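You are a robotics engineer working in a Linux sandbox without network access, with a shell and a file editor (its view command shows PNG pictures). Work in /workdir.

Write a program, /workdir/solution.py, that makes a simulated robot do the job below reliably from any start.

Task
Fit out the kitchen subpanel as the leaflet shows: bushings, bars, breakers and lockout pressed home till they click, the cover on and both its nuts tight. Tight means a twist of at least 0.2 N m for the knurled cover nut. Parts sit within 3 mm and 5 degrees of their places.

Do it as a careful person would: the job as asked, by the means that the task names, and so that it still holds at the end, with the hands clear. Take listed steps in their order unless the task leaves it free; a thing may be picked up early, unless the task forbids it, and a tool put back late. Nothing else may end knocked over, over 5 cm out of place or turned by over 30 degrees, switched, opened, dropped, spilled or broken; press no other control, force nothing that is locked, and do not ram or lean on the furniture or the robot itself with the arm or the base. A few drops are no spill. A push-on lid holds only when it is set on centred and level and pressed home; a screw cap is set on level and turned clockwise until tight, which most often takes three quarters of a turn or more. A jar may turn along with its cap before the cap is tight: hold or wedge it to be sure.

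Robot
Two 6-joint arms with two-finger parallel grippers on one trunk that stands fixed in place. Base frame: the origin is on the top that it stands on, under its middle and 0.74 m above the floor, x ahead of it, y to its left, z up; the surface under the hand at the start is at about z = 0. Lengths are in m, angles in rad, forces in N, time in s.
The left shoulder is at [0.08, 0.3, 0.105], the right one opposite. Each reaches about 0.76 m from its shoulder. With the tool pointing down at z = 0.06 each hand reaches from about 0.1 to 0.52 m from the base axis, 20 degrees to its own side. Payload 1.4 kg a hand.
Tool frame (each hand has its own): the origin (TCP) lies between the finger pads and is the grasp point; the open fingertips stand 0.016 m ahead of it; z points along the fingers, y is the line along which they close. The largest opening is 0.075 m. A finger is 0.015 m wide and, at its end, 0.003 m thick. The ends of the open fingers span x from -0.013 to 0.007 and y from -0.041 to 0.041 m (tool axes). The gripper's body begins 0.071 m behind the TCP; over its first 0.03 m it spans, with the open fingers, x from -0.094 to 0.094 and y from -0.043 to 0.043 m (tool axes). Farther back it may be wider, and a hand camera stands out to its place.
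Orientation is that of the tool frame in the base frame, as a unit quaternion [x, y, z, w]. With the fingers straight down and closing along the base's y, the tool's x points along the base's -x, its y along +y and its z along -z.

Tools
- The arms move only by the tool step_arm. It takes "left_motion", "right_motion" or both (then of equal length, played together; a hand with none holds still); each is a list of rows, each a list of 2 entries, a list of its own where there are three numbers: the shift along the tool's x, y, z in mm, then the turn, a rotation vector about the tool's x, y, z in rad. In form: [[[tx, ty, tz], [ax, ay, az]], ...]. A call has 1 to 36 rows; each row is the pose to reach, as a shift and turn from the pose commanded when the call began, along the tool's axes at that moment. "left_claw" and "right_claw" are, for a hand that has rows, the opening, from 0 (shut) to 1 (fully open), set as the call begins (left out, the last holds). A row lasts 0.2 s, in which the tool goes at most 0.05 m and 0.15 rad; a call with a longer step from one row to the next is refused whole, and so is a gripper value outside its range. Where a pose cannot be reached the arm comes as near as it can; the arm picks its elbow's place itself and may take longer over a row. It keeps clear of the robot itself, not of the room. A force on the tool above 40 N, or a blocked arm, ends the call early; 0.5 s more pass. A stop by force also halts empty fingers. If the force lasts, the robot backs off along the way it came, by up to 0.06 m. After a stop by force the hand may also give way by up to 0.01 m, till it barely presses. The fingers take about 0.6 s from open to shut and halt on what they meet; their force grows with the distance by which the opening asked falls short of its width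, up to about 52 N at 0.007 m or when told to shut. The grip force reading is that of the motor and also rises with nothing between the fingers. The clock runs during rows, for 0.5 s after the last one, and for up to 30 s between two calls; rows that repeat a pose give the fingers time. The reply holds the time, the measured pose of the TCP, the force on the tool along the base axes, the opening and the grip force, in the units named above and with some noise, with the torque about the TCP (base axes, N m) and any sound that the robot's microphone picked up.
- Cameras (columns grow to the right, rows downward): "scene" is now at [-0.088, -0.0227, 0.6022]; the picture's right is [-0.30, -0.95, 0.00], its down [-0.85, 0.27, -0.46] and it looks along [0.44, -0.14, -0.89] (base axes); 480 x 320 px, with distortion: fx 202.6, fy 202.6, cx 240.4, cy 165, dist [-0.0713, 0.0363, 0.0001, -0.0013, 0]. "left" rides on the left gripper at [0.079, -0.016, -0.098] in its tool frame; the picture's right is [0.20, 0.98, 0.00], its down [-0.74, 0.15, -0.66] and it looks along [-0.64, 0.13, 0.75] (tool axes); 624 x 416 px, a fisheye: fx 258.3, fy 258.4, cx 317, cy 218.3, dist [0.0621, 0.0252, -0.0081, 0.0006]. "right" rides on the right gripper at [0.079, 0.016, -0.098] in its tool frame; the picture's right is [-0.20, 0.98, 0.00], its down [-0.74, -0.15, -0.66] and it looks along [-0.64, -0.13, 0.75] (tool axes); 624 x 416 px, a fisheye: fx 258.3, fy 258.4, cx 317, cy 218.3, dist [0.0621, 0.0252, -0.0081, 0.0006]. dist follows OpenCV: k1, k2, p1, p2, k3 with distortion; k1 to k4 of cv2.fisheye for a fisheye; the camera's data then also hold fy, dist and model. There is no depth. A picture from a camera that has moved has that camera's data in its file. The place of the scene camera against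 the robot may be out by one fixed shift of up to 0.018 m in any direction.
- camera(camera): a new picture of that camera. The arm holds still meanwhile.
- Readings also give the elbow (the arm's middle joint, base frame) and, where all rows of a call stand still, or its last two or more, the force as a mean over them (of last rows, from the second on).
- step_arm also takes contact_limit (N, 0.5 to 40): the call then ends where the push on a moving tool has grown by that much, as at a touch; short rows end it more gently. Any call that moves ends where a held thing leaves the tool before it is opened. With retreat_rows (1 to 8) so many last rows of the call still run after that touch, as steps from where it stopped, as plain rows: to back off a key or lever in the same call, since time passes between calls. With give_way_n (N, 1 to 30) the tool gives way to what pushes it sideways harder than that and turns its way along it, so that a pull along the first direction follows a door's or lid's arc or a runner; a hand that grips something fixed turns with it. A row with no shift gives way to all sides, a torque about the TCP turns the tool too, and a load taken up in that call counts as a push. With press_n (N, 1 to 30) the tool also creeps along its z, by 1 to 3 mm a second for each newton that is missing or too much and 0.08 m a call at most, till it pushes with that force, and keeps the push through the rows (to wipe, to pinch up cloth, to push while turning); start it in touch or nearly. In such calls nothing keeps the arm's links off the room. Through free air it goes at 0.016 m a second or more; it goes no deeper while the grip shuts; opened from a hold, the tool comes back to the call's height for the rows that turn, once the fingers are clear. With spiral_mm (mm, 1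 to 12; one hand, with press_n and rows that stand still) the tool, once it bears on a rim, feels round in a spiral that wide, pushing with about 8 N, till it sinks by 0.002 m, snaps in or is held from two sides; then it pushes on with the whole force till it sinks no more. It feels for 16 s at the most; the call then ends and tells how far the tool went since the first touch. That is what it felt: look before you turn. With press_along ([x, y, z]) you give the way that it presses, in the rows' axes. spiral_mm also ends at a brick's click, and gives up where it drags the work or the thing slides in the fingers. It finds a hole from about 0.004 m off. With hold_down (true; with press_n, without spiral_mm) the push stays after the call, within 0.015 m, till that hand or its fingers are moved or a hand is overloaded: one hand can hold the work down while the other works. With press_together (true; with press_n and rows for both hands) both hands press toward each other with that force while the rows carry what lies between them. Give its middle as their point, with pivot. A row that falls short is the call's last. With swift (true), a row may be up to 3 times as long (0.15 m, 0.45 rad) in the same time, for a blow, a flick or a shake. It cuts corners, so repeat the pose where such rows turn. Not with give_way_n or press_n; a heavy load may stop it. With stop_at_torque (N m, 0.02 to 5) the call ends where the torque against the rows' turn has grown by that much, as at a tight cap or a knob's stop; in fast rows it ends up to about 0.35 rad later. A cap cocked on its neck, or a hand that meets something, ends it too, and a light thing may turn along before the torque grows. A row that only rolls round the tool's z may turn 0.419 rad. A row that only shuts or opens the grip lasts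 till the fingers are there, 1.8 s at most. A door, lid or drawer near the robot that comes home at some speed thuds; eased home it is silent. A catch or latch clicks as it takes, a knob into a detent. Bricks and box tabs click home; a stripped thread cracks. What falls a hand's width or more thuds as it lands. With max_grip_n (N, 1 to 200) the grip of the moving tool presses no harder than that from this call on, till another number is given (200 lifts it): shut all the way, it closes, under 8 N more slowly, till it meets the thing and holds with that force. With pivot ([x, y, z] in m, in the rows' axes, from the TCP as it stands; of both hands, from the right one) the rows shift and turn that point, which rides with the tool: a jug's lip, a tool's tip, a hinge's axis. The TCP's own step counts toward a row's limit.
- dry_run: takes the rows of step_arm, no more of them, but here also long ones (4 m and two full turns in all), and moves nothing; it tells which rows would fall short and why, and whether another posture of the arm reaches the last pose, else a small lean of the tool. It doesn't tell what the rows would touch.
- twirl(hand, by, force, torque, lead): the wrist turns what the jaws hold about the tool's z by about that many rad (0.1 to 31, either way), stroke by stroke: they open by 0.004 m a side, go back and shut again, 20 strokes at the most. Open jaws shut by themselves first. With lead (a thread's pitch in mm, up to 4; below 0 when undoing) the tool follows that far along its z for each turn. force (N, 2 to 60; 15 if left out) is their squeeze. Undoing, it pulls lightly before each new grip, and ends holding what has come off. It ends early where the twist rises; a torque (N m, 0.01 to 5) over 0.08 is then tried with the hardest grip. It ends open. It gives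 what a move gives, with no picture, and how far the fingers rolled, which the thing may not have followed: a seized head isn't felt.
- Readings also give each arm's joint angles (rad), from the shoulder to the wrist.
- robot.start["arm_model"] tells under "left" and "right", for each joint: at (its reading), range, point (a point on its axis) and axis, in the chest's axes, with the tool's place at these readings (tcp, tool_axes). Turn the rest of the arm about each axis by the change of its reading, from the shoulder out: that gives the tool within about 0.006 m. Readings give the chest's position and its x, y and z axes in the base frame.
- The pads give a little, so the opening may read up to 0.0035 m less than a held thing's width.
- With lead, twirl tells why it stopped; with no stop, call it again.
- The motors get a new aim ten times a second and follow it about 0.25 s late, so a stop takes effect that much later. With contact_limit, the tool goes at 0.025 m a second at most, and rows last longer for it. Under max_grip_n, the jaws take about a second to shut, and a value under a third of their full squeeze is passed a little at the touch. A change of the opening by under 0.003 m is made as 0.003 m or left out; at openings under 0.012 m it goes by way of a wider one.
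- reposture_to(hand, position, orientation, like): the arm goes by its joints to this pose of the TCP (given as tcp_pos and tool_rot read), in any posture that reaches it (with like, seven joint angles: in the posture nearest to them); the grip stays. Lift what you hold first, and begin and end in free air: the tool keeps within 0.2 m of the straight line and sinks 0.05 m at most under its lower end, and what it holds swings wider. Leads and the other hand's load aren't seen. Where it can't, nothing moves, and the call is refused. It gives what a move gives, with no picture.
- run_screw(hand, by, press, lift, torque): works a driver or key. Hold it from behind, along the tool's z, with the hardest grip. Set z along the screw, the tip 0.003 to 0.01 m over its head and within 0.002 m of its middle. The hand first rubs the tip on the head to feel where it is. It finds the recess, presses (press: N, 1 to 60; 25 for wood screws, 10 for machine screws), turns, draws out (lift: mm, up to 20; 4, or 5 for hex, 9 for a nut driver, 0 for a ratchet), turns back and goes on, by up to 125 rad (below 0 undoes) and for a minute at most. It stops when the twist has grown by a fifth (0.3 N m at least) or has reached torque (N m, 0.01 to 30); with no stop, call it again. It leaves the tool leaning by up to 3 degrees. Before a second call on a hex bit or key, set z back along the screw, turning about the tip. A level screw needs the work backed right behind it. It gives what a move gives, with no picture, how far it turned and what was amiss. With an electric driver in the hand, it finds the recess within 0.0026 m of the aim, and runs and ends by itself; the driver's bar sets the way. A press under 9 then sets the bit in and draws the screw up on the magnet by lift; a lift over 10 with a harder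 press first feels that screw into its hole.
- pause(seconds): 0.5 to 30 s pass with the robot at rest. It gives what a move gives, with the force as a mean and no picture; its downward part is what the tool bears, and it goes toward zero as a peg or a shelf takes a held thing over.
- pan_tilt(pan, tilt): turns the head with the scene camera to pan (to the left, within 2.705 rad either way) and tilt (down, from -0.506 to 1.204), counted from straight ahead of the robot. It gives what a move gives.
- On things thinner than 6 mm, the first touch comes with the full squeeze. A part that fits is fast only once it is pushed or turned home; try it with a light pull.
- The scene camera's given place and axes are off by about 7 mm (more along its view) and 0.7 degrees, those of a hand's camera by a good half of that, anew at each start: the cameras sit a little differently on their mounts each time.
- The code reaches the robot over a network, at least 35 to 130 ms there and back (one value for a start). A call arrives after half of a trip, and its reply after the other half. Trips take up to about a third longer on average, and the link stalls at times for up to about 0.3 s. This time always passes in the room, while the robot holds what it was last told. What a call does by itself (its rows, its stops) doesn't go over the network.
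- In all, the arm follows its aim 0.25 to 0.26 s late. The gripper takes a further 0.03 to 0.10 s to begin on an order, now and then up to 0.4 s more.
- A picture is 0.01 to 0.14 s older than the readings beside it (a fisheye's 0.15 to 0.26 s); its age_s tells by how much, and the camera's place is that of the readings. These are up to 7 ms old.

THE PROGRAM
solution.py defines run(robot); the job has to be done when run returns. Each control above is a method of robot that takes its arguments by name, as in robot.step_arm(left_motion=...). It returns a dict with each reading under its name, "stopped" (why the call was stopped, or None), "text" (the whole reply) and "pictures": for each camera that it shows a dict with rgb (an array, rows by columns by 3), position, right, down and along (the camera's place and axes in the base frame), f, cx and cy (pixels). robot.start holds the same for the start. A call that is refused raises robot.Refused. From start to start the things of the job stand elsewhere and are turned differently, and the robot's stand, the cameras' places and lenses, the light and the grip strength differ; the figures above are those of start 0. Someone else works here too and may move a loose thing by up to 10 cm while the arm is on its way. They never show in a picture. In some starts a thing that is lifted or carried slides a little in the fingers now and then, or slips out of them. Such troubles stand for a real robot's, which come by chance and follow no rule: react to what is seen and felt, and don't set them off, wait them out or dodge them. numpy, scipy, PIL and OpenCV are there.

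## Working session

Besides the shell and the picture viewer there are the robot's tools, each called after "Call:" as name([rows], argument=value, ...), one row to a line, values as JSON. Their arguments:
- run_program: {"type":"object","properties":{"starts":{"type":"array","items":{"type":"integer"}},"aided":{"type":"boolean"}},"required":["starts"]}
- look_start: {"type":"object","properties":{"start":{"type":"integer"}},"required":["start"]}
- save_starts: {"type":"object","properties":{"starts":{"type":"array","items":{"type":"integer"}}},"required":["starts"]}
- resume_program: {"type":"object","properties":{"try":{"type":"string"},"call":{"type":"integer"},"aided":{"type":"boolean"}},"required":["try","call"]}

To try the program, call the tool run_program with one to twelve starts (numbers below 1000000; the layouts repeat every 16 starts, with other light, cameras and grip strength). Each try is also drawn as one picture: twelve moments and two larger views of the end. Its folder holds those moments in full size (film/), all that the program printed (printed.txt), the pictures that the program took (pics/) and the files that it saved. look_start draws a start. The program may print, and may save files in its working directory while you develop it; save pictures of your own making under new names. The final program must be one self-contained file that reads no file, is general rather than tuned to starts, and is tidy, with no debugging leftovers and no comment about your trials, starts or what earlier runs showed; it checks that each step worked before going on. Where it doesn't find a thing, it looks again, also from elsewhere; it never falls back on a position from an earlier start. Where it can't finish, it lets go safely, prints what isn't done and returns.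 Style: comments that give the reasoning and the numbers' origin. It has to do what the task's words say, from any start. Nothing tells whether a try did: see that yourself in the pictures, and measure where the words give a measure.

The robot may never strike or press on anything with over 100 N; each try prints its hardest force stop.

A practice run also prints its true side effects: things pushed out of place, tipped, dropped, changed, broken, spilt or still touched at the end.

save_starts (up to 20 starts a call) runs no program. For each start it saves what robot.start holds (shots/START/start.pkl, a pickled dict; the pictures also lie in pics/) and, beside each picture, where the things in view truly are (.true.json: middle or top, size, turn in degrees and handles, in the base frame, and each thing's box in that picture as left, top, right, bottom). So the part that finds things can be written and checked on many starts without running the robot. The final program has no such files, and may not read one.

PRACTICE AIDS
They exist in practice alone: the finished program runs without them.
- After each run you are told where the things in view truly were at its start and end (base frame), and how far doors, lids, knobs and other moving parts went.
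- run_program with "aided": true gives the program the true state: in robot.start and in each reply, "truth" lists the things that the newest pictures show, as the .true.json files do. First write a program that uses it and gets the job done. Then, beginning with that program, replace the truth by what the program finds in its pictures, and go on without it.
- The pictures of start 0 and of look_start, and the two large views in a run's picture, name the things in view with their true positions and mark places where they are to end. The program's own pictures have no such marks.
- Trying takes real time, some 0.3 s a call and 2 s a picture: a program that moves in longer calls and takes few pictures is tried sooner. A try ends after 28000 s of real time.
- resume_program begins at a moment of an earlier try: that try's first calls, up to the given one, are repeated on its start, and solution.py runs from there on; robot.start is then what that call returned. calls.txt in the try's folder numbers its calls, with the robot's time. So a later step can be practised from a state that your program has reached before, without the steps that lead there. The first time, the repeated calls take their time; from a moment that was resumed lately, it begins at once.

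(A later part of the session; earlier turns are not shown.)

```bash
cd /workdir && cat src/d_body.py src/e_arm.py
```

```text
# ----------------------------------------------------------------------------
# The robot's body: where an arm is for given joint angles, and what room it needs.
# ----------------------------------------------------------------------------

# The hand as the controller counts it when it keeps the robot clear of itself, fitted to within 5 mm to where
# dry_run falls short.  Centres and radii (mm) at a finger's tip, root and heel, the slide's end, the body and the camera.
HULL = np.array([(-3.6, 0, 0, 21), (-4, 10.3, -59, 26.2), (-51.5, 0, -58, 34.5), (2.5, 44.5, -78, 8),
                 (-35.6, 0, -85, 49.3), (82.6, 19.4, -114.7, 24.5)]) * MM


class Chain:
    """One arm's kinematics in closed form.  The six angles are: swing about the base, rise of the
    upper arm, bend of the elbow, bend of the wrist, sideways lean and roll of the tool."""

    def __init__(self, model, chest):
        used = [0, 1, 3, 4, 5, 6]  # the model's third joint is fixed
        point, axis = np.array(model["point"])[used] + chest, np.array(model["axis"])[used]
        tool = pose(np.array(model["tcp"]) + chest, Rotation.from_matrix(np.array(model["tool_axes"]).T).as_matrix())
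        wrist = point[5] + axis[5] * (axis[5] @ (point[4] - point[5]))  # where the last two axes meet
        self.base, self.wrist = point[0] * (1, 1, 0), apply(inv(tool), wrist)
        out = unit((wrist - self.base) * (1, 1, 0))
        in_plane = np.c_[(np.vstack([point[1:4], wrist]) - self.base) @ out, np.r_[point[1:4, 2], wrist[2]]]
        self.shoulder, self.links = in_plane[0], np.linalg.norm(np.diff(in_plane, axis=0), axis=1)
        rising = np.cross(out, UP)
        sense = np.sign((axis * [UP, rising, rising, rising, out, -tool[:3, 2]]).sum(1))
        ends = self.solve(tool) + (sense * (np.array(model["range"])[used].T - np.array(model["at"])[used]))
        self.low, self.high = ends.min(0), ends.max(0)

    def solve(self, T):
        """The angles for a tool pose.  Beyond reach the elbow's angle passes its limit."""
        x, y, z = T[:3, :3] @ self.wrist + T[:3, 3] - self.base
        swing = math.atan2(y, x)
        M = rot(-swing * UP) @ T[:3, :3] * (-1, 1, -1)
        lean, side, roll = math.atan2(-M[0, 2], M[2, 2]), -math.asin(np.clip(M[1, 2], -1, 1)), math.atan2(M[1, 0], M[1, 1])
        a, b, c = self.links
        r, h = math.hypot(x, y) - c * math.sin(lean) - self.shoulder[0], z + c * math.cos(lean) - self.shoulder[1]
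        cosine = (r * r + h * h - a * a - b * b) / (2 * a * b)
        elbow = -math.acos(max(cosine, -1)) if cosine < 1 else cosine - 1
        rise = math.atan2(h, r) - math.atan2(b * math.sin(elbow), a + b * math.cos(elbow))
        return np.array([swing, rise, elbow, lean - rise - elbow, side, roll])

    def bones(self, q):
        """The shoulder, elbow, wrist joint and wrist centre."""
        slopes = np.cumsum(q[1:4]) - (0, 0, np.pi / 2)
        r = self.shoulder[0] + np.cumsum(np.r_[0, self.links * np.cos(slopes)])
        z = self.shoulder[1] + np.cumsum(np.r_[0, self.links * np.sin(slopes)])
        return self.base + np.c_[r * math.cos(q[0]), r * math.sin(q[0]), z]

    def tool(self, q):
        R = rot(UP * q[0]) @ rot((0, -q[1:4].sum(), 0)) @ rot((q[4], 0, 0)) @ hand_down(q[5])
        return pose(self.bones(q)[3] - R @ self.wrist, R)

    def slack(self, q):
        """How far the nearest joint is from its limit.  A nearly straight elbow counts as a limit too."""
        return min((q - self.low).min(), (self.high - q).min(), -0.3 - q[2])

    def own_room(self, q, opening):
        """How far the hand stays outside the room that the controller keeps round the upper arm and the base plate."""
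        fingers = HULL[:4] + np.outer((1, 1, 1, 0), (0, opening / 2, 0, 0))
        hull = placed(self.tool(q), np.vstack([fingers, fingers * (1, -1, 1, 1), HULL[4:]]))
        plate = self.base + np.array([(13, -80, 48), (13, 80, 48)]) * MM
        gaps = []
        for (a, b), radius in ((self.bones(q)[:2], 39.5 * MM), (plate, 20.5 * MM)):
            nearest = a + np.outer(np.clip((hull[:, :3] - a) @ (b - a) / norm(b - a) ** 2, 0, 1), b - a)
            gaps.append((np.linalg.norm(hull[:, :3] - nearest, axis=1) - hull[:, 3]).min() - radius)
        return min(gaps)

    def spheres(self, q):
        """The forearm and the wrist motor, which sticks out ahead: rows of centre and radius."""
        _, elbow, joint, wrist = self.bones(q)
        lean = q[1:4].sum()
        ahead = np.array([math.cos(q[0]) * math.cos(lean), math.sin(q[0]) * math.cos(lean), math.sin(lean)])
        centres = np.vstack([np.linspace(elbow, joint, 7), wrist + np.outer((0, 0.035, 0.07), ahead)])
        return np.c_[centres, np.full(len(centres), 0.043)]


FULL_OPENING = 0.075

# A finger's cross-sections in tool axes (mm): z, back edge x, front edge x, and its inner and outer face
# counted outward from the pad.  The first table is measured from its outline in the hand cameras, the
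# second by touching it to an edge: it is felt 2 mm sooner than seen, and has a heel that the camera misses.
FINGER = np.array([(15.3, -4.8, 7, 0, 2.3), (-11, -27.3, 7, 0, 7.1), (-50.3, -64.4, 7, 3.2, 23.4), (-71, -85, 7, 3.2, 30)]) * MM
FELT_FINGER = np.array([(17.5, -4.8, 7, 0, 2.3), (-9, -28, 7, 0, 6.8), (-33, -51, 7, 2, 16.5), (-49, -92, 7, 3.2, 23),
                        (-71, -94, 7, 3.2, 30)]) * MM
TIP = FELT_FINGER[0, 0]
# The slide that carries the fingers, from the figures given for the gripper's body.
SLIDE = np.array(list(itertools.product(np.linspace(-0.085, 0, 6), np.linspace(-0.06, 0.06, 7), [-0.083])))


def skin_between(a, b, spacing):
    """Points on the skin of the left-hand finger, shut, between two of its cross-sections."""
    points = []
    for z, back, front, inner, outer in np.linspace(a, b, 2 + int(np.abs(a - b).max() / spacing)):
        xs, ys = np.linspace(back, front, 2 + int((front - back) / spacing)), np.linspace(inner, outer, 2 + int((outer - inner) / spacing))
        points += [(x, y, z) for x in xs for y in ys if x in (xs[0], xs[-1]) or y in (ys[0], ys[-1])]
    return np.array(points)


SEEN_SKIN = [skin_between(a, b, 8 * MM) for a, b in zip(FINGER, FINGER[1:])]
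FELT_SKIN = [skin_between(a, b, s * MM) for a, b, s in zip(FELT_FINGER, FELT_FINGER[1:], (4, 6, 9, 14))]


def finger_points(opening, skin=FELT_SKIN):
    return [(piece + (0, opening / 2, 0)) * (1, side, 1) for side in (-1, 1) for piece in skin]


def finger_outline(opening):
    """Points and directions round the fingers' ends, as their own camera sees them."""
    z, back, front, inner, outer = FINGER[:3].T
    loop = np.vstack([np.c_[front, outer, z][::-1], [(front[0], 0, z[0])], np.c_[back, inner, z]])
    points, directions = [], []
    for side in (-1, 1):
        corners = (loop + (0, opening / 2, 0)) * (1, side, 1)
        for a, b, n, part in zip(corners, corners[1:], (20, 14, 1, 5, 14, 10), (1, 1, 1, 1, 1, 0.6)):
            points.append(a + np.outer((np.arange(n) + 0.5) / n * part, b - a))
            directions.append(np.tile(side * unit(b - a), (n, 1)))
    return np.vstack(points), np.vstack(directions)


def hand_spheres(opening, camera):
    """The hand in tool axes as rows of centre and radius: fingers, slide, motor, camera and its stick."""
    groups = [(np.vstack(finger_points(opening)), 0.0), (SLIDE, 0.013),
              (np.array([(-0.044, 0, z) for z in (-0.11, -0.14)]), 0.04),
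              (camera[None, :3, 3] - 0.008 * camera[:3, 2], 0.021),
              (np.linspace(camera[:3, 3] - 0.03 * camera[:3, 2], (-0.03, 0, -0.13), 5), 0.012)]
    return np.vstack([np.c_[centres, np.full(len(centres), r)] for centres, r in groups])


def placed(T, spheres):
    return np.c_[apply(T, spheres[:, :3]), spheres[:, 3]]


def clearance(spheres, things, enough=0.03):
    """The least distance from the spheres to the things, up to `enough`."""
    least = enough
    for thing in things:
        local = apply(inv(thing.T), spheres[:, :3])
        near = (np.abs(local - thing.shape.middle) - thing.shape.half).max(1) - spheres[:, 3] < least
        if near.any():
            least = min(least, (thing.shape.distance(local[near]) - spheres[near, 3]).min())
    return least


class Calibration:
    """What lies between an arm's readings and where it truly is.  It is fitted to sightings of the
    box, which is screwed to the bench, and of the arm's own fingers."""

    # Sigmas before any sighting.  The cameras' are those given; the joints' cover the stated 2 to 6 degrees.
    SPREAD = np.r_[np.full(6, 2.5 * DEG),         # each joint's offset
                   np.full(4, 1.5 * DEG),         # four joints' sag under the arm's weight
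                   spread_of(20, 1, 1, 1)[:3],    # the base's shift against where the box is taken to be
                   spread_of(5, 5, 0.4, 0.4)]     # the camera's shift and turn on its mount
    UNEXPLAINED = spread_of(0.5, 0.5, 0.15, 0.15)  # what this model leaves over in one sighting

    def __init__(self, chain, camera):
        self.chain, self.given_camera = chain, camera
        self.values = np.zeros(len(self.SPREAD))
        self.sightings, self.fingers = [], None

    def _error(self, q, values):
        rise, slope, lean = np.cumsum(q[1:4])
        levers = (0, math.cos(rise) + math.cos(slope) - 1, math.cos(slope) + math.sin(lean) / 2 - 1,
                  math.sin(lean) * math.cos(q[4]), math.sin(q[4]) * math.cos(lean), 0)
        return values[:6] + np.r_[0, values[6:10], 0] * levers

    def tool(self, q, values=None):
        """Where the tool is when the joints read q."""
        values = self.values if values is None else values
        return shifted(self.chain.tool(q + self._error(q, values)), values[10:13])

    def solve(self, T):
        """What the joints read when the tool is at T."""
        true = self.chain.solve(shifted(T, -self.values[10:13]))
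        return true - self._error(true - self._error(true, self.values), self.values)

    def camera(self, values=None):
        """The camera in tool axes."""
        return moved(self.given_camera, (self.values if values is None else values)[13:])

    def note_box(self, q, view, fit):
        """Keeps one sighting: the box as the camera saw it with the joints at q."""
        seen = inv(view.place) @ fit.T
        self.sightings.append((q, seen, self._weight(seen, fit.information, self.UNEXPLAINED)))

    def note_fingers(self, view, fit):
        seen = inv(view.place) @ fit.T
        self.fingers = (seen, self._weight(seen, fit.information, self.UNEXPLAINED / 3))

    @staticmethod
    def _weight(seen, information, noise):
        """Turns a twist at the camera into errors of unit size."""
        R, p = seen[:3, :3], seen[:3, 3]
        to_camera = np.block([[R, np.cross(p, R.T).T], [np.zeros((3, 3)), R]])
        covariance = to_camera @ np.linalg.inv(information + np.eye(6)) @ to_camera.T + np.diag(noise ** 2)
        return np.linalg.inv(np.linalg.cholesky(covariance))

    def refit(self, box):
        def errors(values):
            camera = self.camera(values)
            rows = [w @ twist_to(self.tool(q, values) @ camera, box @ inv(seen)) for q, seen, w in self.sightings[-40:]]
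            rows = [row / (1 + row @ row / 20) ** 0.25 for row in rows]  # a bad sighting must not pull hard
            if self.fingers:
                rows.append(self.fingers[1] @ twist_to(camera, inv(self.fingers[0])))
            return np.concatenate(rows + [values / self.SPREAD])

        self.values = least_squares(errors, self.values, x_scale=self.SPREAD, method="lm", ftol=1e-3).x


# ----------------------------------------------------------------------------
# Moving an arm.  All poses here are true poses; the calibration turns them into readings.
# ----------------------------------------------------------------------------

class Trouble(Exception):
    """A step didn't go as planned.  The job looks again and retries."""


def ramp(rows):
    """Fractions of a way that would take `rows` rows at full speed, begun and ended gently."""
    for n in itertools.count(1):
        steps = np.minimum(np.minimum(np.arange(n), np.arange(n)[::-1]) + 0.7, 2.5) / 2.5
        if steps.sum() >= rows:
            return np.cumsum(steps) / steps.sum()


class Arm:
    ROW_SHIFT, ROW_TURN = 0.04, 0.13  # a little under what one row may do
    STIFFNESS = 3500.0                # N/m, as measured by pressing on the bench

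    def __init__(self, robot, side):
        self.robot, self.side, start = robot, side, robot.start
        self.chain = Chain(start["arm_model"][side], np.array(start["chest position"]))
        self.snapped = False  # whether the part at work was last heard to snap home, not to pop out
        self.take(start)
        self.aim = self.reading  # the pose last commanded, from which rows are counted
        self.calibration = Calibration(self.chain, inv(self.reading) @ camera_place(start["pictures"][side]))
        self.bias = np.zeros(6)  # added to the joints' aims against their friction
        self.held = self.grasp = None  # the thing in the fingers, in tool axes, and how it was taken
        self.as_gripped = None         # its pose and its edges at the moment of the grip
        self.aim_guessed = False

    def take(self, reply):
        turn = Rotation.from_quat(reply[self.side + "_tool_rot"]).as_matrix()
        self.reading = pose(reply[self.side + "_tcp_pos"], turn)
        self.q = self.chain.solve(self.reading)
        self.opening, self.force = reply[self.side + "_width"], np.array(reply[self.side + "_force"])
        self.reply = reply
        self.listen(reply)

    def listen(self, reply):
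        for sound in re.findall("snap|click|pop", " ".join(re.findall("^heard.*", reply.get("text", ""), re.M))):
            self.snapped = sound != "pop"

    @property
    def T(self):
        return self.calibration.tool(self.q)

    def solve(self, T):
        return self.calibration.solve(T)

    def slack(self, T):
        return self.chain.slack(self.solve(T))

    def look(self):
        reply = self.robot.camera(camera=self.side)
        self.listen(reply)
        if "heard" in reply["text"]: dev_print("  note camera", reply["text"])  #DEV
        pic = reply["pictures"][self.side]
        view = self.view_of(pic)
        dev_picture(self, pic, view)  #DEV
        return view

    def view_of(self, pic, q=None):
        """The picture as taken from here, or as it would be with the joints at q and the fingers open."""
        T, opening = (self.T, self.opening) if q is None else (self.calibration.tool(q), FULL_OPENING)
        view = View(pic, T @ self.calibration.camera())
        for points in finger_points(opening, SEEN_SKIN) + [np.vstack([SLIDE + (0.01, 0, 0.018), SLIDE - (0, 0, 0.04)])]:
            view.hide(apply(T, points))
        return view

    def find_fingers(self, view):
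        """Measures how the camera sits by the dark outline of the empty fingers."""
        P, D = finger_outline(self.opening)
        view = copy.copy(view)
        view.place = self.calibration.given_camera

        def outline(T):
            normals = view.normals(apply(T, P), D @ T[:3, :3].T)[1]
            return P, normals, np.tile((0.7, 0.0, 0.0), (len(P), 1)), np.ones(len(P))

        fits = [view.adjust(pose(np.array(shift) * MM), spread_of(6, 6, 0.4, 0.4), outline, (16, 10, 6, 4, 2, 2))
                for shift in ((0, 0, 0), (5, 0, 0), (-5, 0, 0), (0, 5, 0), (0, -5, 0))]
        return view, max(fits, key=lambda fit: fit.share)

    def play(self, joints, opening=None, **options):
        """Runs through rows of joint angles.  Returns why it was stopped, or None."""
        if any(self.chain.slack(q) < -0.1 for q in joints):
            raise Trouble("the way is out of reach")
        poses, most = [self.aim], np.array([0.048, 0.145]) * (3 if options.get("swift") else 1)
        for T in map(self.chain.tool, joints):  # a step that is too long for one row is cut up
            last = poses[-1]
            n = math.ceil(max(1, *np.linalg.norm(twist_to(last, T).reshape(2, 3), axis=1) / most))
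            poses += [blend(last, T, (k + 1) / n) for k in range(n)]
        for first in range(1, len(poses), 36):
            twists = [twist_to(self.aim, T) for T in poses[first:first + 36]]
            arguments = {self.side + "_motion": [[list(t[:3] / MM), list(t[3:])] for t in twists], **options}
            if opening is not None:
                arguments[self.side + "_claw"] = float(np.clip(opening / FULL_OPENING, 0, 1))
            try:
                self.take(self.robot.step_arm(**arguments))
            except self.robot.Refused as why:
                raise Trouble(f"a move was refused: {why}")
            self.aim = poses[first + len(twists) - 1]
            dev_move(self, arguments)  #DEV
            if self.reply["stopped"] or "out of reach" in self.reply["text"]:
                self.aim, self.bias, self.aim_guessed = self.reading, np.zeros(6), False
                return self.reply["stopped"] or "out of reach"
        return None

    def rows_through(self, waypoints, pace=1.0):
        """Rows from the present aim through joint angles, slowing at each."""
        rows, a = [], self.chain.solve(self.aim)
        for b in waypoints:
            poses = [self.chain.tool(q) for q in np.linspace(a, b, 7)]
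            steps = np.array([twist_to(A, B) for A, B in zip(poses, poses[1:])]) * 6
            shift, turn = np.linalg.norm(steps[:, :3], axis=1).max(), np.linalg.norm(steps[:, 3:], axis=1).max()
            rows += [a + f * (b - a) for f in ramp(max(shift / self.ROW_SHIFT / pace, turn / self.ROW_TURN))]
            a = b
        return rows

    def rows_to(self, T, pace=0.4):
        """Rows along the straight line to a pose."""
        start = self.calibration.tool(self.chain.solve(self.aim) - self.bias)
        way = twist_to(start, T)
        rows = max(norm(way[:3]) / self.ROW_SHIFT / pace, norm(way[3:]) / self.ROW_TURN)
        return [self.solve(blend(start, T, f)) + self.bias for f in ramp(rows)]

    def free_move(self, rows, opening=None, rest=1):
        """A move that should touch nothing.  If it is stopped, the arm goes back the way it came.
        Close to its own body the controller may leave it a few mm short, which does no harm."""
        way = np.array([self.q] + rows)
        stopped = self.play(rows + rows[-1:] * rest, opening)
        if stopped and (stopped != "out of reach" or norm(twist_to(self.chain.tool(rows[-1]), self.reading)[:3]) > 10 * MM):
            self.play(list(way[np.abs(way - self.q).max(1).argmin()::-1]))
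            raise Trouble(f"the {self.side} arm was stopped: {stopped}")
        if self.aim_guessed or norm(twist_to(self.aim, self.reading)[:3]) > 15 * MM:  # more than friction leaves
            self.aim, self.aim_guessed = pose(self.reading[:3, 3], self.aim[:3, :3]), False

    def follow(self, waypoints, opening=None, pace=1.0):
        self.bias = np.zeros(6)
        self.free_move(self.rows_through(waypoints, pace), opening)

    def line(self, T, opening=None, pace=0.4, rest=1):
        self.free_move(self.rows_to(T, pace), opening, rest)

    def settle(self, T, point=(0, 0, 0), within=0.7 * MM):
        """Friction leaves the joints a few mrad short, so their aims are nudged until the given
        point of the tool stands where it should.  Height matters less than place."""
        for _ in range(4):
            off = (apply(T, point) - apply(self.T, point)) * (1, 1, 0.6)
            if norm(off) < within and norm(twist_to(self.T, T)[3:]) < 0.7 * DEG:
                break
            self.bias = np.clip(self.bias + 0.8 * (self.solve(T) - self.q), -0.02, 0.02)
            self.line(T, rest=0)

    def still(self, seconds):
        return [self.chain.solve(self.aim)] * round(seconds / 0.2)

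    def grip(self, opening, seconds=1.0, **options):
        """Opens or shuts the fingers where the hand stands."""
        return self.play(self.still(seconds), opening, **options)

    def press(self, force, rows, down=-UP, **options):
        """Plays the rows while the tool creeps along `down` till it pushes with that force."""
        along = self.chain.tool(rows[0])[:3, :3].T @ down
        if not self.play(rows, press_n=force, press_along=list(along), **options):
            # The creep stays in the commanded pose, by an amount that isn't told.
            sunk = (self.reading[:3, 3] - self.aim[:3, 3]) @ down + max(0, -self.force @ down) / self.STIFFNESS
            self.aim, self.aim_guessed = shifted(self.aim, down * sunk), True

    def nudge(self, shift, **options):
        """Moves the aim, and with it the push if the tool is against something."""
        return self.play([self.chain.solve(shifted(self.aim, shift * f)) for f in (0.4, 0.8, 1, 1)], **options)

    def touch(self, force, most=0.0, down=-UP):
        """Lets the tool creep till it bears on something with that force, or has gone `most` and more.
        In free air it goes at least 1.5 mm a second for each newton."""
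        first, seconds = self.reading[:3, 3] @ down, np.clip(most / MM / 3 / force + 0.6, 1.2, 3.0)
        while True:
            before = self.reading[:3, 3] @ down
            self.press(force, self.still(seconds), down)
            now = self.reading[:3, 3] @ down
            if now - before < 0.7 * MM * force * seconds or now - first > most:
                break
            seconds = 1.0
        # A stop at a touch makes the measured pose the commanded one.  That takes all strain off the
        # hand, so that it doesn't spring aside when it lets go.
        self.nudge(3 * MM * down, contact_limit=1)

    def spheres(self, q, hand):
        """The whole arm at the joint angles q, given the hand's spheres in tool axes."""
        return np.vstack([placed(self.calibration.tool(q), hand), self.chain.spheres(q)])

    def hand(self, opening=None, held=None):
        """The hand's spheres, with those of a thing in it."""
        hand = hand_spheres(self.opening if opening is None else opening, self.calibration.camera())
        if held is None:
            return hand
        points = apply(held.T, held.shape.points[::2])
        return np.vstack([hand, np.c_[points, np.zeros(len(points))]])
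```

```bash
cd /workdir && cat src/f_route.py src/g_grasp.py src/h_world.py
```

```text
# ----------------------------------------------------------------------------
# Ways through the air.
# ----------------------------------------------------------------------------

SLACK = 0.06         # planned postures keep this far from the joints' limits, for calibration to use up
CRUISE = 90 * MM     # above the studs and every loose part, wherever someone may have put it
MARGIN = 10 * MM     # kept from everything on the way
WIDE = 45 * MM       # an opening that lets the camera see between the fingers
TIPS = UP * TIP      # between the fingertips, in tool axes


def lowest(spheres):
    return (spheres[:, 2] - spheres[:, 3]).min()


def lifted(arm, q, hand, height):
    """Joint angles with all of the hand above `height`: straight up while the wrist allows it,
    then by the shoulder, which lets the tool lean outward."""
    for _ in range(80):
        missing = height - lowest(placed(arm.calibration.tool(q), hand))
        if missing < 0.5 * MM:
            break
        up = arm.solve(raised(arm.calibration.tool(q), min(missing, 0.01)))
        q = up if arm.chain.slack(up) > min(2 * SLACK, arm.chain.slack(q)) else q + (0, 0.02, 0, 0, 0, 0)
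    return q


def tucked(arm, q):
    """The hand drawn in toward the arm's base, with the same swing and roll."""
    out = np.array([math.cos(q[0]), math.sin(q[0])])
    inward = arm.chain.solve(pose(np.r_[arm.chain.base[:2] + 0.2 * out, 0.16], hand_down(q[0])))
    return np.r_[q[0], inward[1:5], q[5]]


def room(arm, q, hand, things, enough=0.03):
    """How far the arm stays from the things, the bench and itself."""
    spheres = arm.spheres(q, hand)
    return min(clearance(spheres, things, enough), lowest(spheres), arm.chain.own_room(q, WIDE) + MARGIN / 2)


def route(arm, goal, things, hand=None):
    """Waypoints to the joint angles `goal`, as low and direct as is clear, or None."""
    hand, start = arm.hand(held=arm.held) if hand is None else hand, arm.q
    ends = [(arm.calibration.tool(q)[:3, 3], room(arm, q, hand, things) - 1.5 * MM) for q in (start, goal)]

    def clear(a, b, margin):
        travel = np.abs(b - a) @ (0.5, 0.5, 0.4, 0.25, 0.2, 0.13)  # each joint's longest lever
        for q in np.linspace(a, b, 2 + int(travel / 0.015)):
            here = arm.calibration.tool(q)[:3, 3]  # near an end that is itself tight, less room will do
            needed = min([margin] + [least + 0.1 * norm(here - end) for end, least in ends])
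            if arm.chain.slack(q) < min(0.01, arm.chain.slack(start)) or room(arm, q, hand, things, needed + MM) < needed:
                return False
        return True

    def ways():
        if norm((ends[0][0] - ends[1][0])[:2]) < 0.03:
            yield [start, start, goal]
        for height in CRUISE + np.array([0, 0.025, 0.06, 0.11]):
            up, down = lifted(arm, start, hand, height), lifted(arm, goal, hand, height)
            middle = (up + down) / 2
            sags = lowest(placed(arm.calibration.tool(middle), hand)) < height - 0.008
            yield [start, up] + [lifted(arm, middle, hand, height)] * int(sags) + [down, goal]
            inward = [lifted(arm, tucked(arm, q), hand, height) for q in (up, down)]
            for via in (inward[:1], inward[1:], inward):
                yield [start, up] + via + [down, goal]

    # As a last resort the first leg goes unchecked: straight up is the way that the hand came down.
    for margin, first in ((MARGIN, 0), (0.4 * MARGIN, 0), (0.4 * MARGIN, 1)):
        for way in ways():
            if all(clear(a, b, margin) for a, b in zip(way[first:], way[first + 1:])):
                return [b for a, b in zip(way, way[1:]) if np.abs(b - a).max() > 1e-4] or [goal]
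    return None


def outward(arm, point):
    """The level direction from the arm's base to a point."""
    return unit((point - arm.chain.base)[:2])


def vantage(arm, point, yaw, distance, things, lean=0.0, side=0.0):
    """Joint angles from which the hand's camera, facing `yaw`, has the point in the free part
    of its picture, just before the fingertips; None if there are none."""
    camera, out, hand = arm.calibration.camera()[:3, 3], outward(arm, point), arm.hand(held=arm.held)
    for more, farther in itertools.product(np.arange(lean, 1.2, 0.1), (0, 0.025, 0.05)):
        sight = camera + (distance + farther) * unit(np.array([0.03, 0, 0]) - camera)
        R = hand_down(yaw, more * out + side * out[::-1] * (-1, 1))
        q = arm.solve(pose(point - R @ sight, R))
        if arm.chain.slack(q) > SLACK and lowest(arm.spheres(q, hand)) > CRUISE - 0.008 \
                and room(arm, q, hand, things) > 0.025:
            return q
    return None


def above(arm, T, height, pivot=TIPS):
    """Joint angles with the tool that much above T.  The wrist can't hold it upright high up or
    far out, so it is leaned outward about `pivot` (tool axes) as far as need be."""
    point = apply(T, pivot) + UP * height
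    out = outward(arm, point)
    for lean in np.arange(0, 1, 0.015):
        R = rot(lean * np.array([out[1], -out[0], 0])) @ T[:3, :3]
        q = arm.solve(pose(point - R @ pivot, R))
        if arm.chain.slack(q) > SLACK / 2:
            return q
    return None


def climb(arm, T, start, end, pivot=TIPS, pace=0.5):
    """Rows that take the pivot straight up or down, from one height above T to another."""
    ends = [above(arm, T, height, pivot) for height in (start, end)]
    if ends[0] is None or ends[1] is None:
        raise Trouble("the way up or down is out of reach")
    rows = max(abs(end - start) / arm.ROW_SHIFT / pace, 2 * abs((ends[1] - ends[0])[1:4].sum()) / arm.ROW_TURN)
    return [above(arm, T, start + f * (end - start), pivot) + arm.bias for f in ramp(rows)]


# ----------------------------------------------------------------------------
# The job, and how each part can be held.
# ----------------------------------------------------------------------------

# A part's place in the box, and the heights above it at which the hand stops to look and correct:
# the last is 4 to 5 mm over the first thing that the part can touch.
Step = namedtuple("Step", "kind seat stops")


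def step(kind, x, y, z, *stops):
    return Step(kind, flat(x * MM, y * MM, 0, z * MM), [stop * MM for stop in stops])


# The leaflet's pictures 2 to 9, in their order.  Breakers go from left to right, screws to the front.
STEPS = [step("bushing", x, y, FLOOR - 10.5, 16) for x, y in HOLES]
STEPS += [step(kind, x, y, 17, 14) for kind, (x, y) in HOLDERS.items()]
STEPS += [step("main", RAIL_X, 3 * PITCH, RAIL_FLOOR, 50, 16)]
STEPS += [step(kind, RAIL_X, (1.5 - k) * PITCH, RAIL_FLOOR, 62, 16)
          for k, kind in enumerate(("yellow", "blue", "white", "yellow", "yellow", "blue"))]
STEPS += [step("cover", 0, 0, RIM, 34, 18)]
STEPS += [step("nut", x, y, RIM + 3, 16) for x, y in STUDS]
STEPS += [step("lockout", RAIL_X - 10, 3 * PITCH, RAIL_FLOOR + 56, 17)]

# Where along the part's x the pads bear and between which heights (mm), its width there, the ways
# the hand may face (degrees against the part), a cost that ranks the grips, how far each open finger
# stands off (mm), and whether the fingertips first come to rest on the part at the lower height.
Grip = namedtuple("Grip", "x low top width yaws cost play rests", defaults=(0.0, 8.0, False))
ACROSS_Y, ACROSS_X, ANY_WAY = (0, 180), (90, -90), range(-180, 180, 15)
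# Seated breakers are 3 mm apart, too little for a finger, so they go in by the handle.  The tips then
# rest on the top, which carries the push.
NARROW_BREAKER = [Grip(-9, 56, 67, 11.4, ACROSS_Y, 0, 3.5, True), Grip(0, 44, 56, 46, ACROSS_X, 0.6), Grip(0, 44, 56, 24.8, ACROSS_Y, 0.6)]
BAR = [Grip(0, 14.3, 21.6, 10.4, ACROSS_X)]
# In a tight spot a round part is taken higher up with less play, and right by a wall with the pads' front half.
GRIPS = dict(bushing=[Grip(0, 13.5, 21.3, 29, ANY_WAY)] + [Grip(x, 15.5, 21.3, 29, ANY_WAY, 0.3 + x / 10, 4.0) for x in (0, 4)],
             nut=[Grip(0, 4, 13.7, 25, ANY_WAY)] + [Grip(x, 5, 13.7, 25, ANY_WAY, 0.3 + x / 10, 4.0) for x in (0, 4.5)],
             neutral=BAR, ground=BAR, yellow=NARROW_BREAKER, blue=NARROW_BREAKER, white=NARROW_BREAKER,
             main=[Grip(0, 44, 56, 52.6, ACROSS_Y), Grip(-9, 56, 67, 39, ACROSS_Y, 0.2, 3.5, True), Grip(0, 44, 56, 46, ACROSS_X, 0.3)],
             cover=[Grip(-13.1, 10, 30, 13.2, ACROSS_X)],
             lockout=[Grip(0, 8, 20, 16, ACROSS_X), Grip(0, 8, 20, 46.8, ACROSS_Y, 0.2)])
# To press a part home from above, the fingertips stand on its top in the same way.
PRESSES = dict(bushing=Grip(0, 21.3, 23, 19, ANY_WAY), main=Grip(4, 56, 58, 30, (0,)), lockout=Grip(0, 20, 22, 22, ACROSS_Y),
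               **dict.fromkeys(("neutral", "ground"), Grip(0, 21.6, 23.6, 30, ACROSS_Y)),
               **dict.fromkeys(("yellow", "blue", "white"), Grip(0, 56, 58, 17, ACROSS_Y)))
LOW_PARTS = ("bushing", "nut", "lockout") + BARS
PAD = FELT_SKIN[0][FELT_SKIN[0][:, 1] == 0]
RELEASE = 3.0  # mm from each finger to the part after letting go

# hold: the tool in the part's axes once it is gripped; reach: the same while the part still stands.
Grasp = namedtuple("Grasp", "grip hold reach cost")


def grasp_of(grip, yaw, lean, side):
    """Leaning about the line of closing lasts till the part is set down.  Leaning sideways
    lasts only till the pads shut and turn the part square to them."""
    R = hand_down(0, (lean, 0))
    pad = PAD @ R.T
    pad[:, 2] += grip.low * MM - pad[:, 2].min()
    bearing = pad[pad[:, 2] <= grip.top * MM].mean(0)
    tool = pose((-bearing[0], 0, grip.low * MM - (PAD @ R.T)[:, 2].min()), R)
    middle = pose(UP * bearing[2])
    tipped = raised(middle @ pose(R=rot((side, 0, 0))) @ inv(middle), 0.4 * abs(side) * grip.width * MM)
    along = pose((grip.x * MM, 0, 0))
    facing = flat(0, 0, yaw) @ along if grip.yaws is ANY_WAY else along @ flat(0, 0, yaw)
    return Grasp(grip, facing @ tool, facing @ tipped @ tool, grip.cost + abs(lean) + 3 * abs(side))


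GRASPS = {kind: sorted((grasp_of(grip, yaw * DEG, lean, side) for grip in grips for yaw in grip.yaws
                        for lean in (0, 0.1, 0.2, 0.3, 0.4, 0.5, 0.6, 0.7, 0.78, -0.1, -0.2, -0.3, -0.4, -0.5)
                        for side in ((0,) if grip.yaws is ANY_WAY or grip.rests else (0, 0.1, -0.1, 0.2, -0.2, 0.3, -0.3))),
                       key=lambda grasp: grasp.cost) for kind, grips in GRIPS.items()}


def opening_for(grip, play):
    return min((grip.width + 2 * play) * MM, FULL_OPENING)


def blocked(arm, T, point, things):
    """Whether something stands between a point and the camera of a hand at T."""
    sight = np.linspace(point, apply(T, arm.calibration.camera()[:3, 3]), 24)[3:]
    return clearance(np.c_[sight, np.full(len(sight), 4 * MM)], things, MM) < 0


def awkwardness(arm, T, opening, things, spare=0.0, margin=1.0):
    """A cost for having the hand at T and `spare` above it; infinite if it doesn't reach or fit.
    A plan keeps the full margins, so that there is a part of them left when it is carried out."""
    q = arm.solve(T)
    if min(arm.chain.slack(q), arm.slack(raised(T, spare))) < SLACK * max(margin, 0.55):
        return np.inf
    spheres = arm.spheres(q, arm.hand(opening))
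    gap = min(clearance(spheres, things, 8 * MM), lowest(spheres[spheres[:, 3] > 0]))
    if 0 < gap < 8 * MM:  # the cover juts out, so there may be less room on the way down
        gap = min(clearance(spheres + (0, 0, h, 0), things, gap) for h in (0.015, 0.03))
    if q[1] > 1.3:  # the arm itself is in the way only with a steep upper arm; that room is less sure, and harmless to meet
        own = min(arm.chain.own_room(arm.solve(raised(T, h)), max(opening, WIDE)) for h in (0, 0.04, 0.075))
        gap = min(gap, 2.2 * MM + 0.35 * own)
    if gap < 1.5 * MM * margin:
        return np.inf
    return 0.5 * (1 - gap / (8 * MM)) + 0.1 * abs(q[5]) + 0.4 * blocked(arm, T, apply(T, TIPS), things)


def same_places(kind, T):
    """The poses that a part may have at the place T."""
    period = MARKS[kind].period or 15
    return [T @ flat(0, 0, yaw * DEG) for yaw in range(0, 360, period)]


def best_place(arm, kind, hold, grip, places, things, spare, margin=1.0):
    """The handiest of the places for a part held that way: a cost and the place."""
    return min(((awkwardness(arm, T @ hold, opening_for(grip, RELEASE), things, spare, margin), T) for T in places),
               key=lambda option: option[0])


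def ferrying(grasp):
    """Setting a part down and taking it again is as bad as a grasp that leans by this much."""
    return 0.8


def best_grasp(arm, part, others, then, under=np.inf):
    """The cheapest grasp of a part, or None.  `then` tells the cost of what is to follow it."""
    best = None
    for grasp in GRASPS[part.kind]:
        if grasp.cost > under:
            break
        T = part.T @ grasp.reach
        cost = grasp.cost + awkwardness(arm, T, opening_for(grasp.grip, grasp.grip.play), others, 6 * MM)
        cost += sum(max(0, 0.8 - norm(twist_to(T, tried)[3:]) * 1.3) for tried in part.shunned)
        if cost < under and (cost := cost + then(grasp) + blocked(arm, raised(T, 20 * MM), part.middle, others)) < under:
            best, under = grasp._replace(cost=cost), cost
    return best


# ----------------------------------------------------------------------------
# What is known about the bench.
# ----------------------------------------------------------------------------

NEAR = 0.42  # beyond this distance from a hand's camera a part is too few pixels to trust


def upright(T):
    return flat(T[0, 3], T[1, 3], yaw_of(T), T[2, 3])


class World:
    def __init__(self, arms):
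        self.robot_parts = [Thing("mast", np.eye(4))] + [Thing("pedestal", pose(arm.chain.base)) for arm in arms]
        self.box = self.leaflet = None
        self.fitted, self.loose = [], []  # the steps done, and the parts that stand about

    def fixed(self):
        return [thing for thing in (self.box, self.leaflet) if thing] + self.robot_parts

    def things(self, but=None):
        return self.fixed() + [part for part in self.loose if part is not but]

    def of_kind(self, kind):
        return [part for part in self.loose if part.kind == kind]

    def in_box(self, part):
        return (np.abs(apply(inv(self.box.T), part.middle)[:2]) < (0.1, 0.135)).all()

    def add_to_box(self, done):
        """From now on the part counts as a piece of the box."""
        self.fitted.append(done)
        solids = [s._replace(lo=s.lo + step.seat[:3, 3], hi=s.hi + step.seat[:3, 3])
                  for step in self.fitted for s in SHAPES[step.kind].solids]
        self.box = Thing("box", self.box.T, Shape(box_solids() + solids, 4 * MM))

    def missing(self, held=()):
        """The kinds of which fewer are known than the job still needs."""
        kinds = [step.kind for step in STEPS if not any(step is done for done in self.fitted)]
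        # The gaudy kinds first: once known, they can't be taken for pale or dark ones.
        order = ("yellow", "blue", "bushing", "lockout", "ground", "cover", "white", "main", "neutral", "nut")
        return [kind for kind in order if len(self.of_kind(kind)) + held.count(kind) < kinds.count(kind)]

    def first_sight_of_box(self, view, turns):
        """The best fit of the box in a view whose camera may be centimetres and degrees off."""
        finder, best = Finder(view), Fit(None, None, 0.0, 0)
        guesses = [g for patch in finder.patches("box", [], 3) for g in finder.poses_at("box", patch, [], turns)]
        mark = pose(np.array(MARKS["box"].middle) * MM)
        for _, T in sorted(guesses, key=lambda guess: -guess[0])[:3]:
            if not view.lens.fisheye:
                fits = [view.fit(Thing("box", T), [], spread_of(15, 2, 0.7, 5), (4, 3, 2, 2))]
            else:
                starts = [T @ mark @ pose(R=rot(np.array(tilt) * DEG)) @ inv(mark)
                          for tilt in ((0, 0, 0), (4, 0, 0), (-4, 0, 0), (0, 4, 0), (0, -4, 0))]
                fits = (view.fit(Thing("box", S), [], spread_of(20, 15, 5, 5), (16, 16, 12, 8, 5, 3, 2, 2)) for S in starts)
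            for fit in fits:
                if fit.count > 150 and fit.share > best.share:
                    best = fit
                if best.share > 0.62:
                    return best
        return best if best.share > 0.5 else None

    def see_box(self, arm, view, held=()):
        """Where the box seems to be in this view, which also goes into the arm's calibration."""
        for reaches in ((8, 5, 3, 2, 2), (20, 14, 10, 6, 4, 2, 2)):
            fit = view.fit(self.box, self.things()[1:] + list(held), spread_of(6, 6, 1.5, 1.5), reaches)
            dev_print("    box", round(fit.share, 2), fit.count, (twist_to(self.box.T, fit.T) * TW).round(1))  #DEV
            if fit.share > 0.5 and fit.count > 80:
                arm.calibration.note_box(arm.q, view, fit)
                return fit.T
        return None

    @staticmethod
    def note(part, finder, others):
        finder.face(part, others)
        part.T, part.seen_in = upright(part.T), finder.view

    def update(self, view, held=()):
        """Refits the loose parts in view, forgets those that are gone and seeks those not known."""
        finder, eye, held = Finder(view), view.place[:3, 3], list(held)
        if self.leaflet:
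            fit = view.fit(self.leaflet, self.things()[:1] + self.loose, spread_of(8, 2, 0.3, 2), (8, 5, 3, 2))
            if fit.share > 0.5 and fit.count > 30 and norm(self.leaflet.middle - eye) < NEAR:
                self.leaflet.T = upright(fit.T)
        for part in sorted(self.loose, key=lambda part: norm(part.middle - eye)):
            distance, others = norm(part.middle - eye), self.things(part) + held
            if distance > NEAR or len(view.outline(part, others)[0]) < FEW + 4:
                continue
            surety, fit = finder.refind(part, others)
            dev_print("    see", part.kind, round(surety, 2), round(fit.share, 2), fit.count, round(distance, 2), (twist_to(part.T, fit.T) * TW).round(1)) if surety < 0.08 else 0  #DEV
            if surety > 0:
                part.T = fit.T
                self.note(part, finder, others)
            if surety < -0.12 and fit.share < 0.55 or part.kind in BARS and overlap(part, self.of_kind("cover")):
                self.loose.remove(part)  # the cover's white strip can pass for a bar
        for kind in self.missing([thing.kind for thing in held]):
            for part in finder.search(kind, self.things() + held, NEAR):
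                if kind in self.missing([thing.kind for thing in held]):
                    self.note(part, finder, self.things() + held)
                    self.loose.append(part)
                    dev_print("    new", kind, part.T[:3, 3].round(3), round(yaw_of(part.T) / DEG))  #DEV
```

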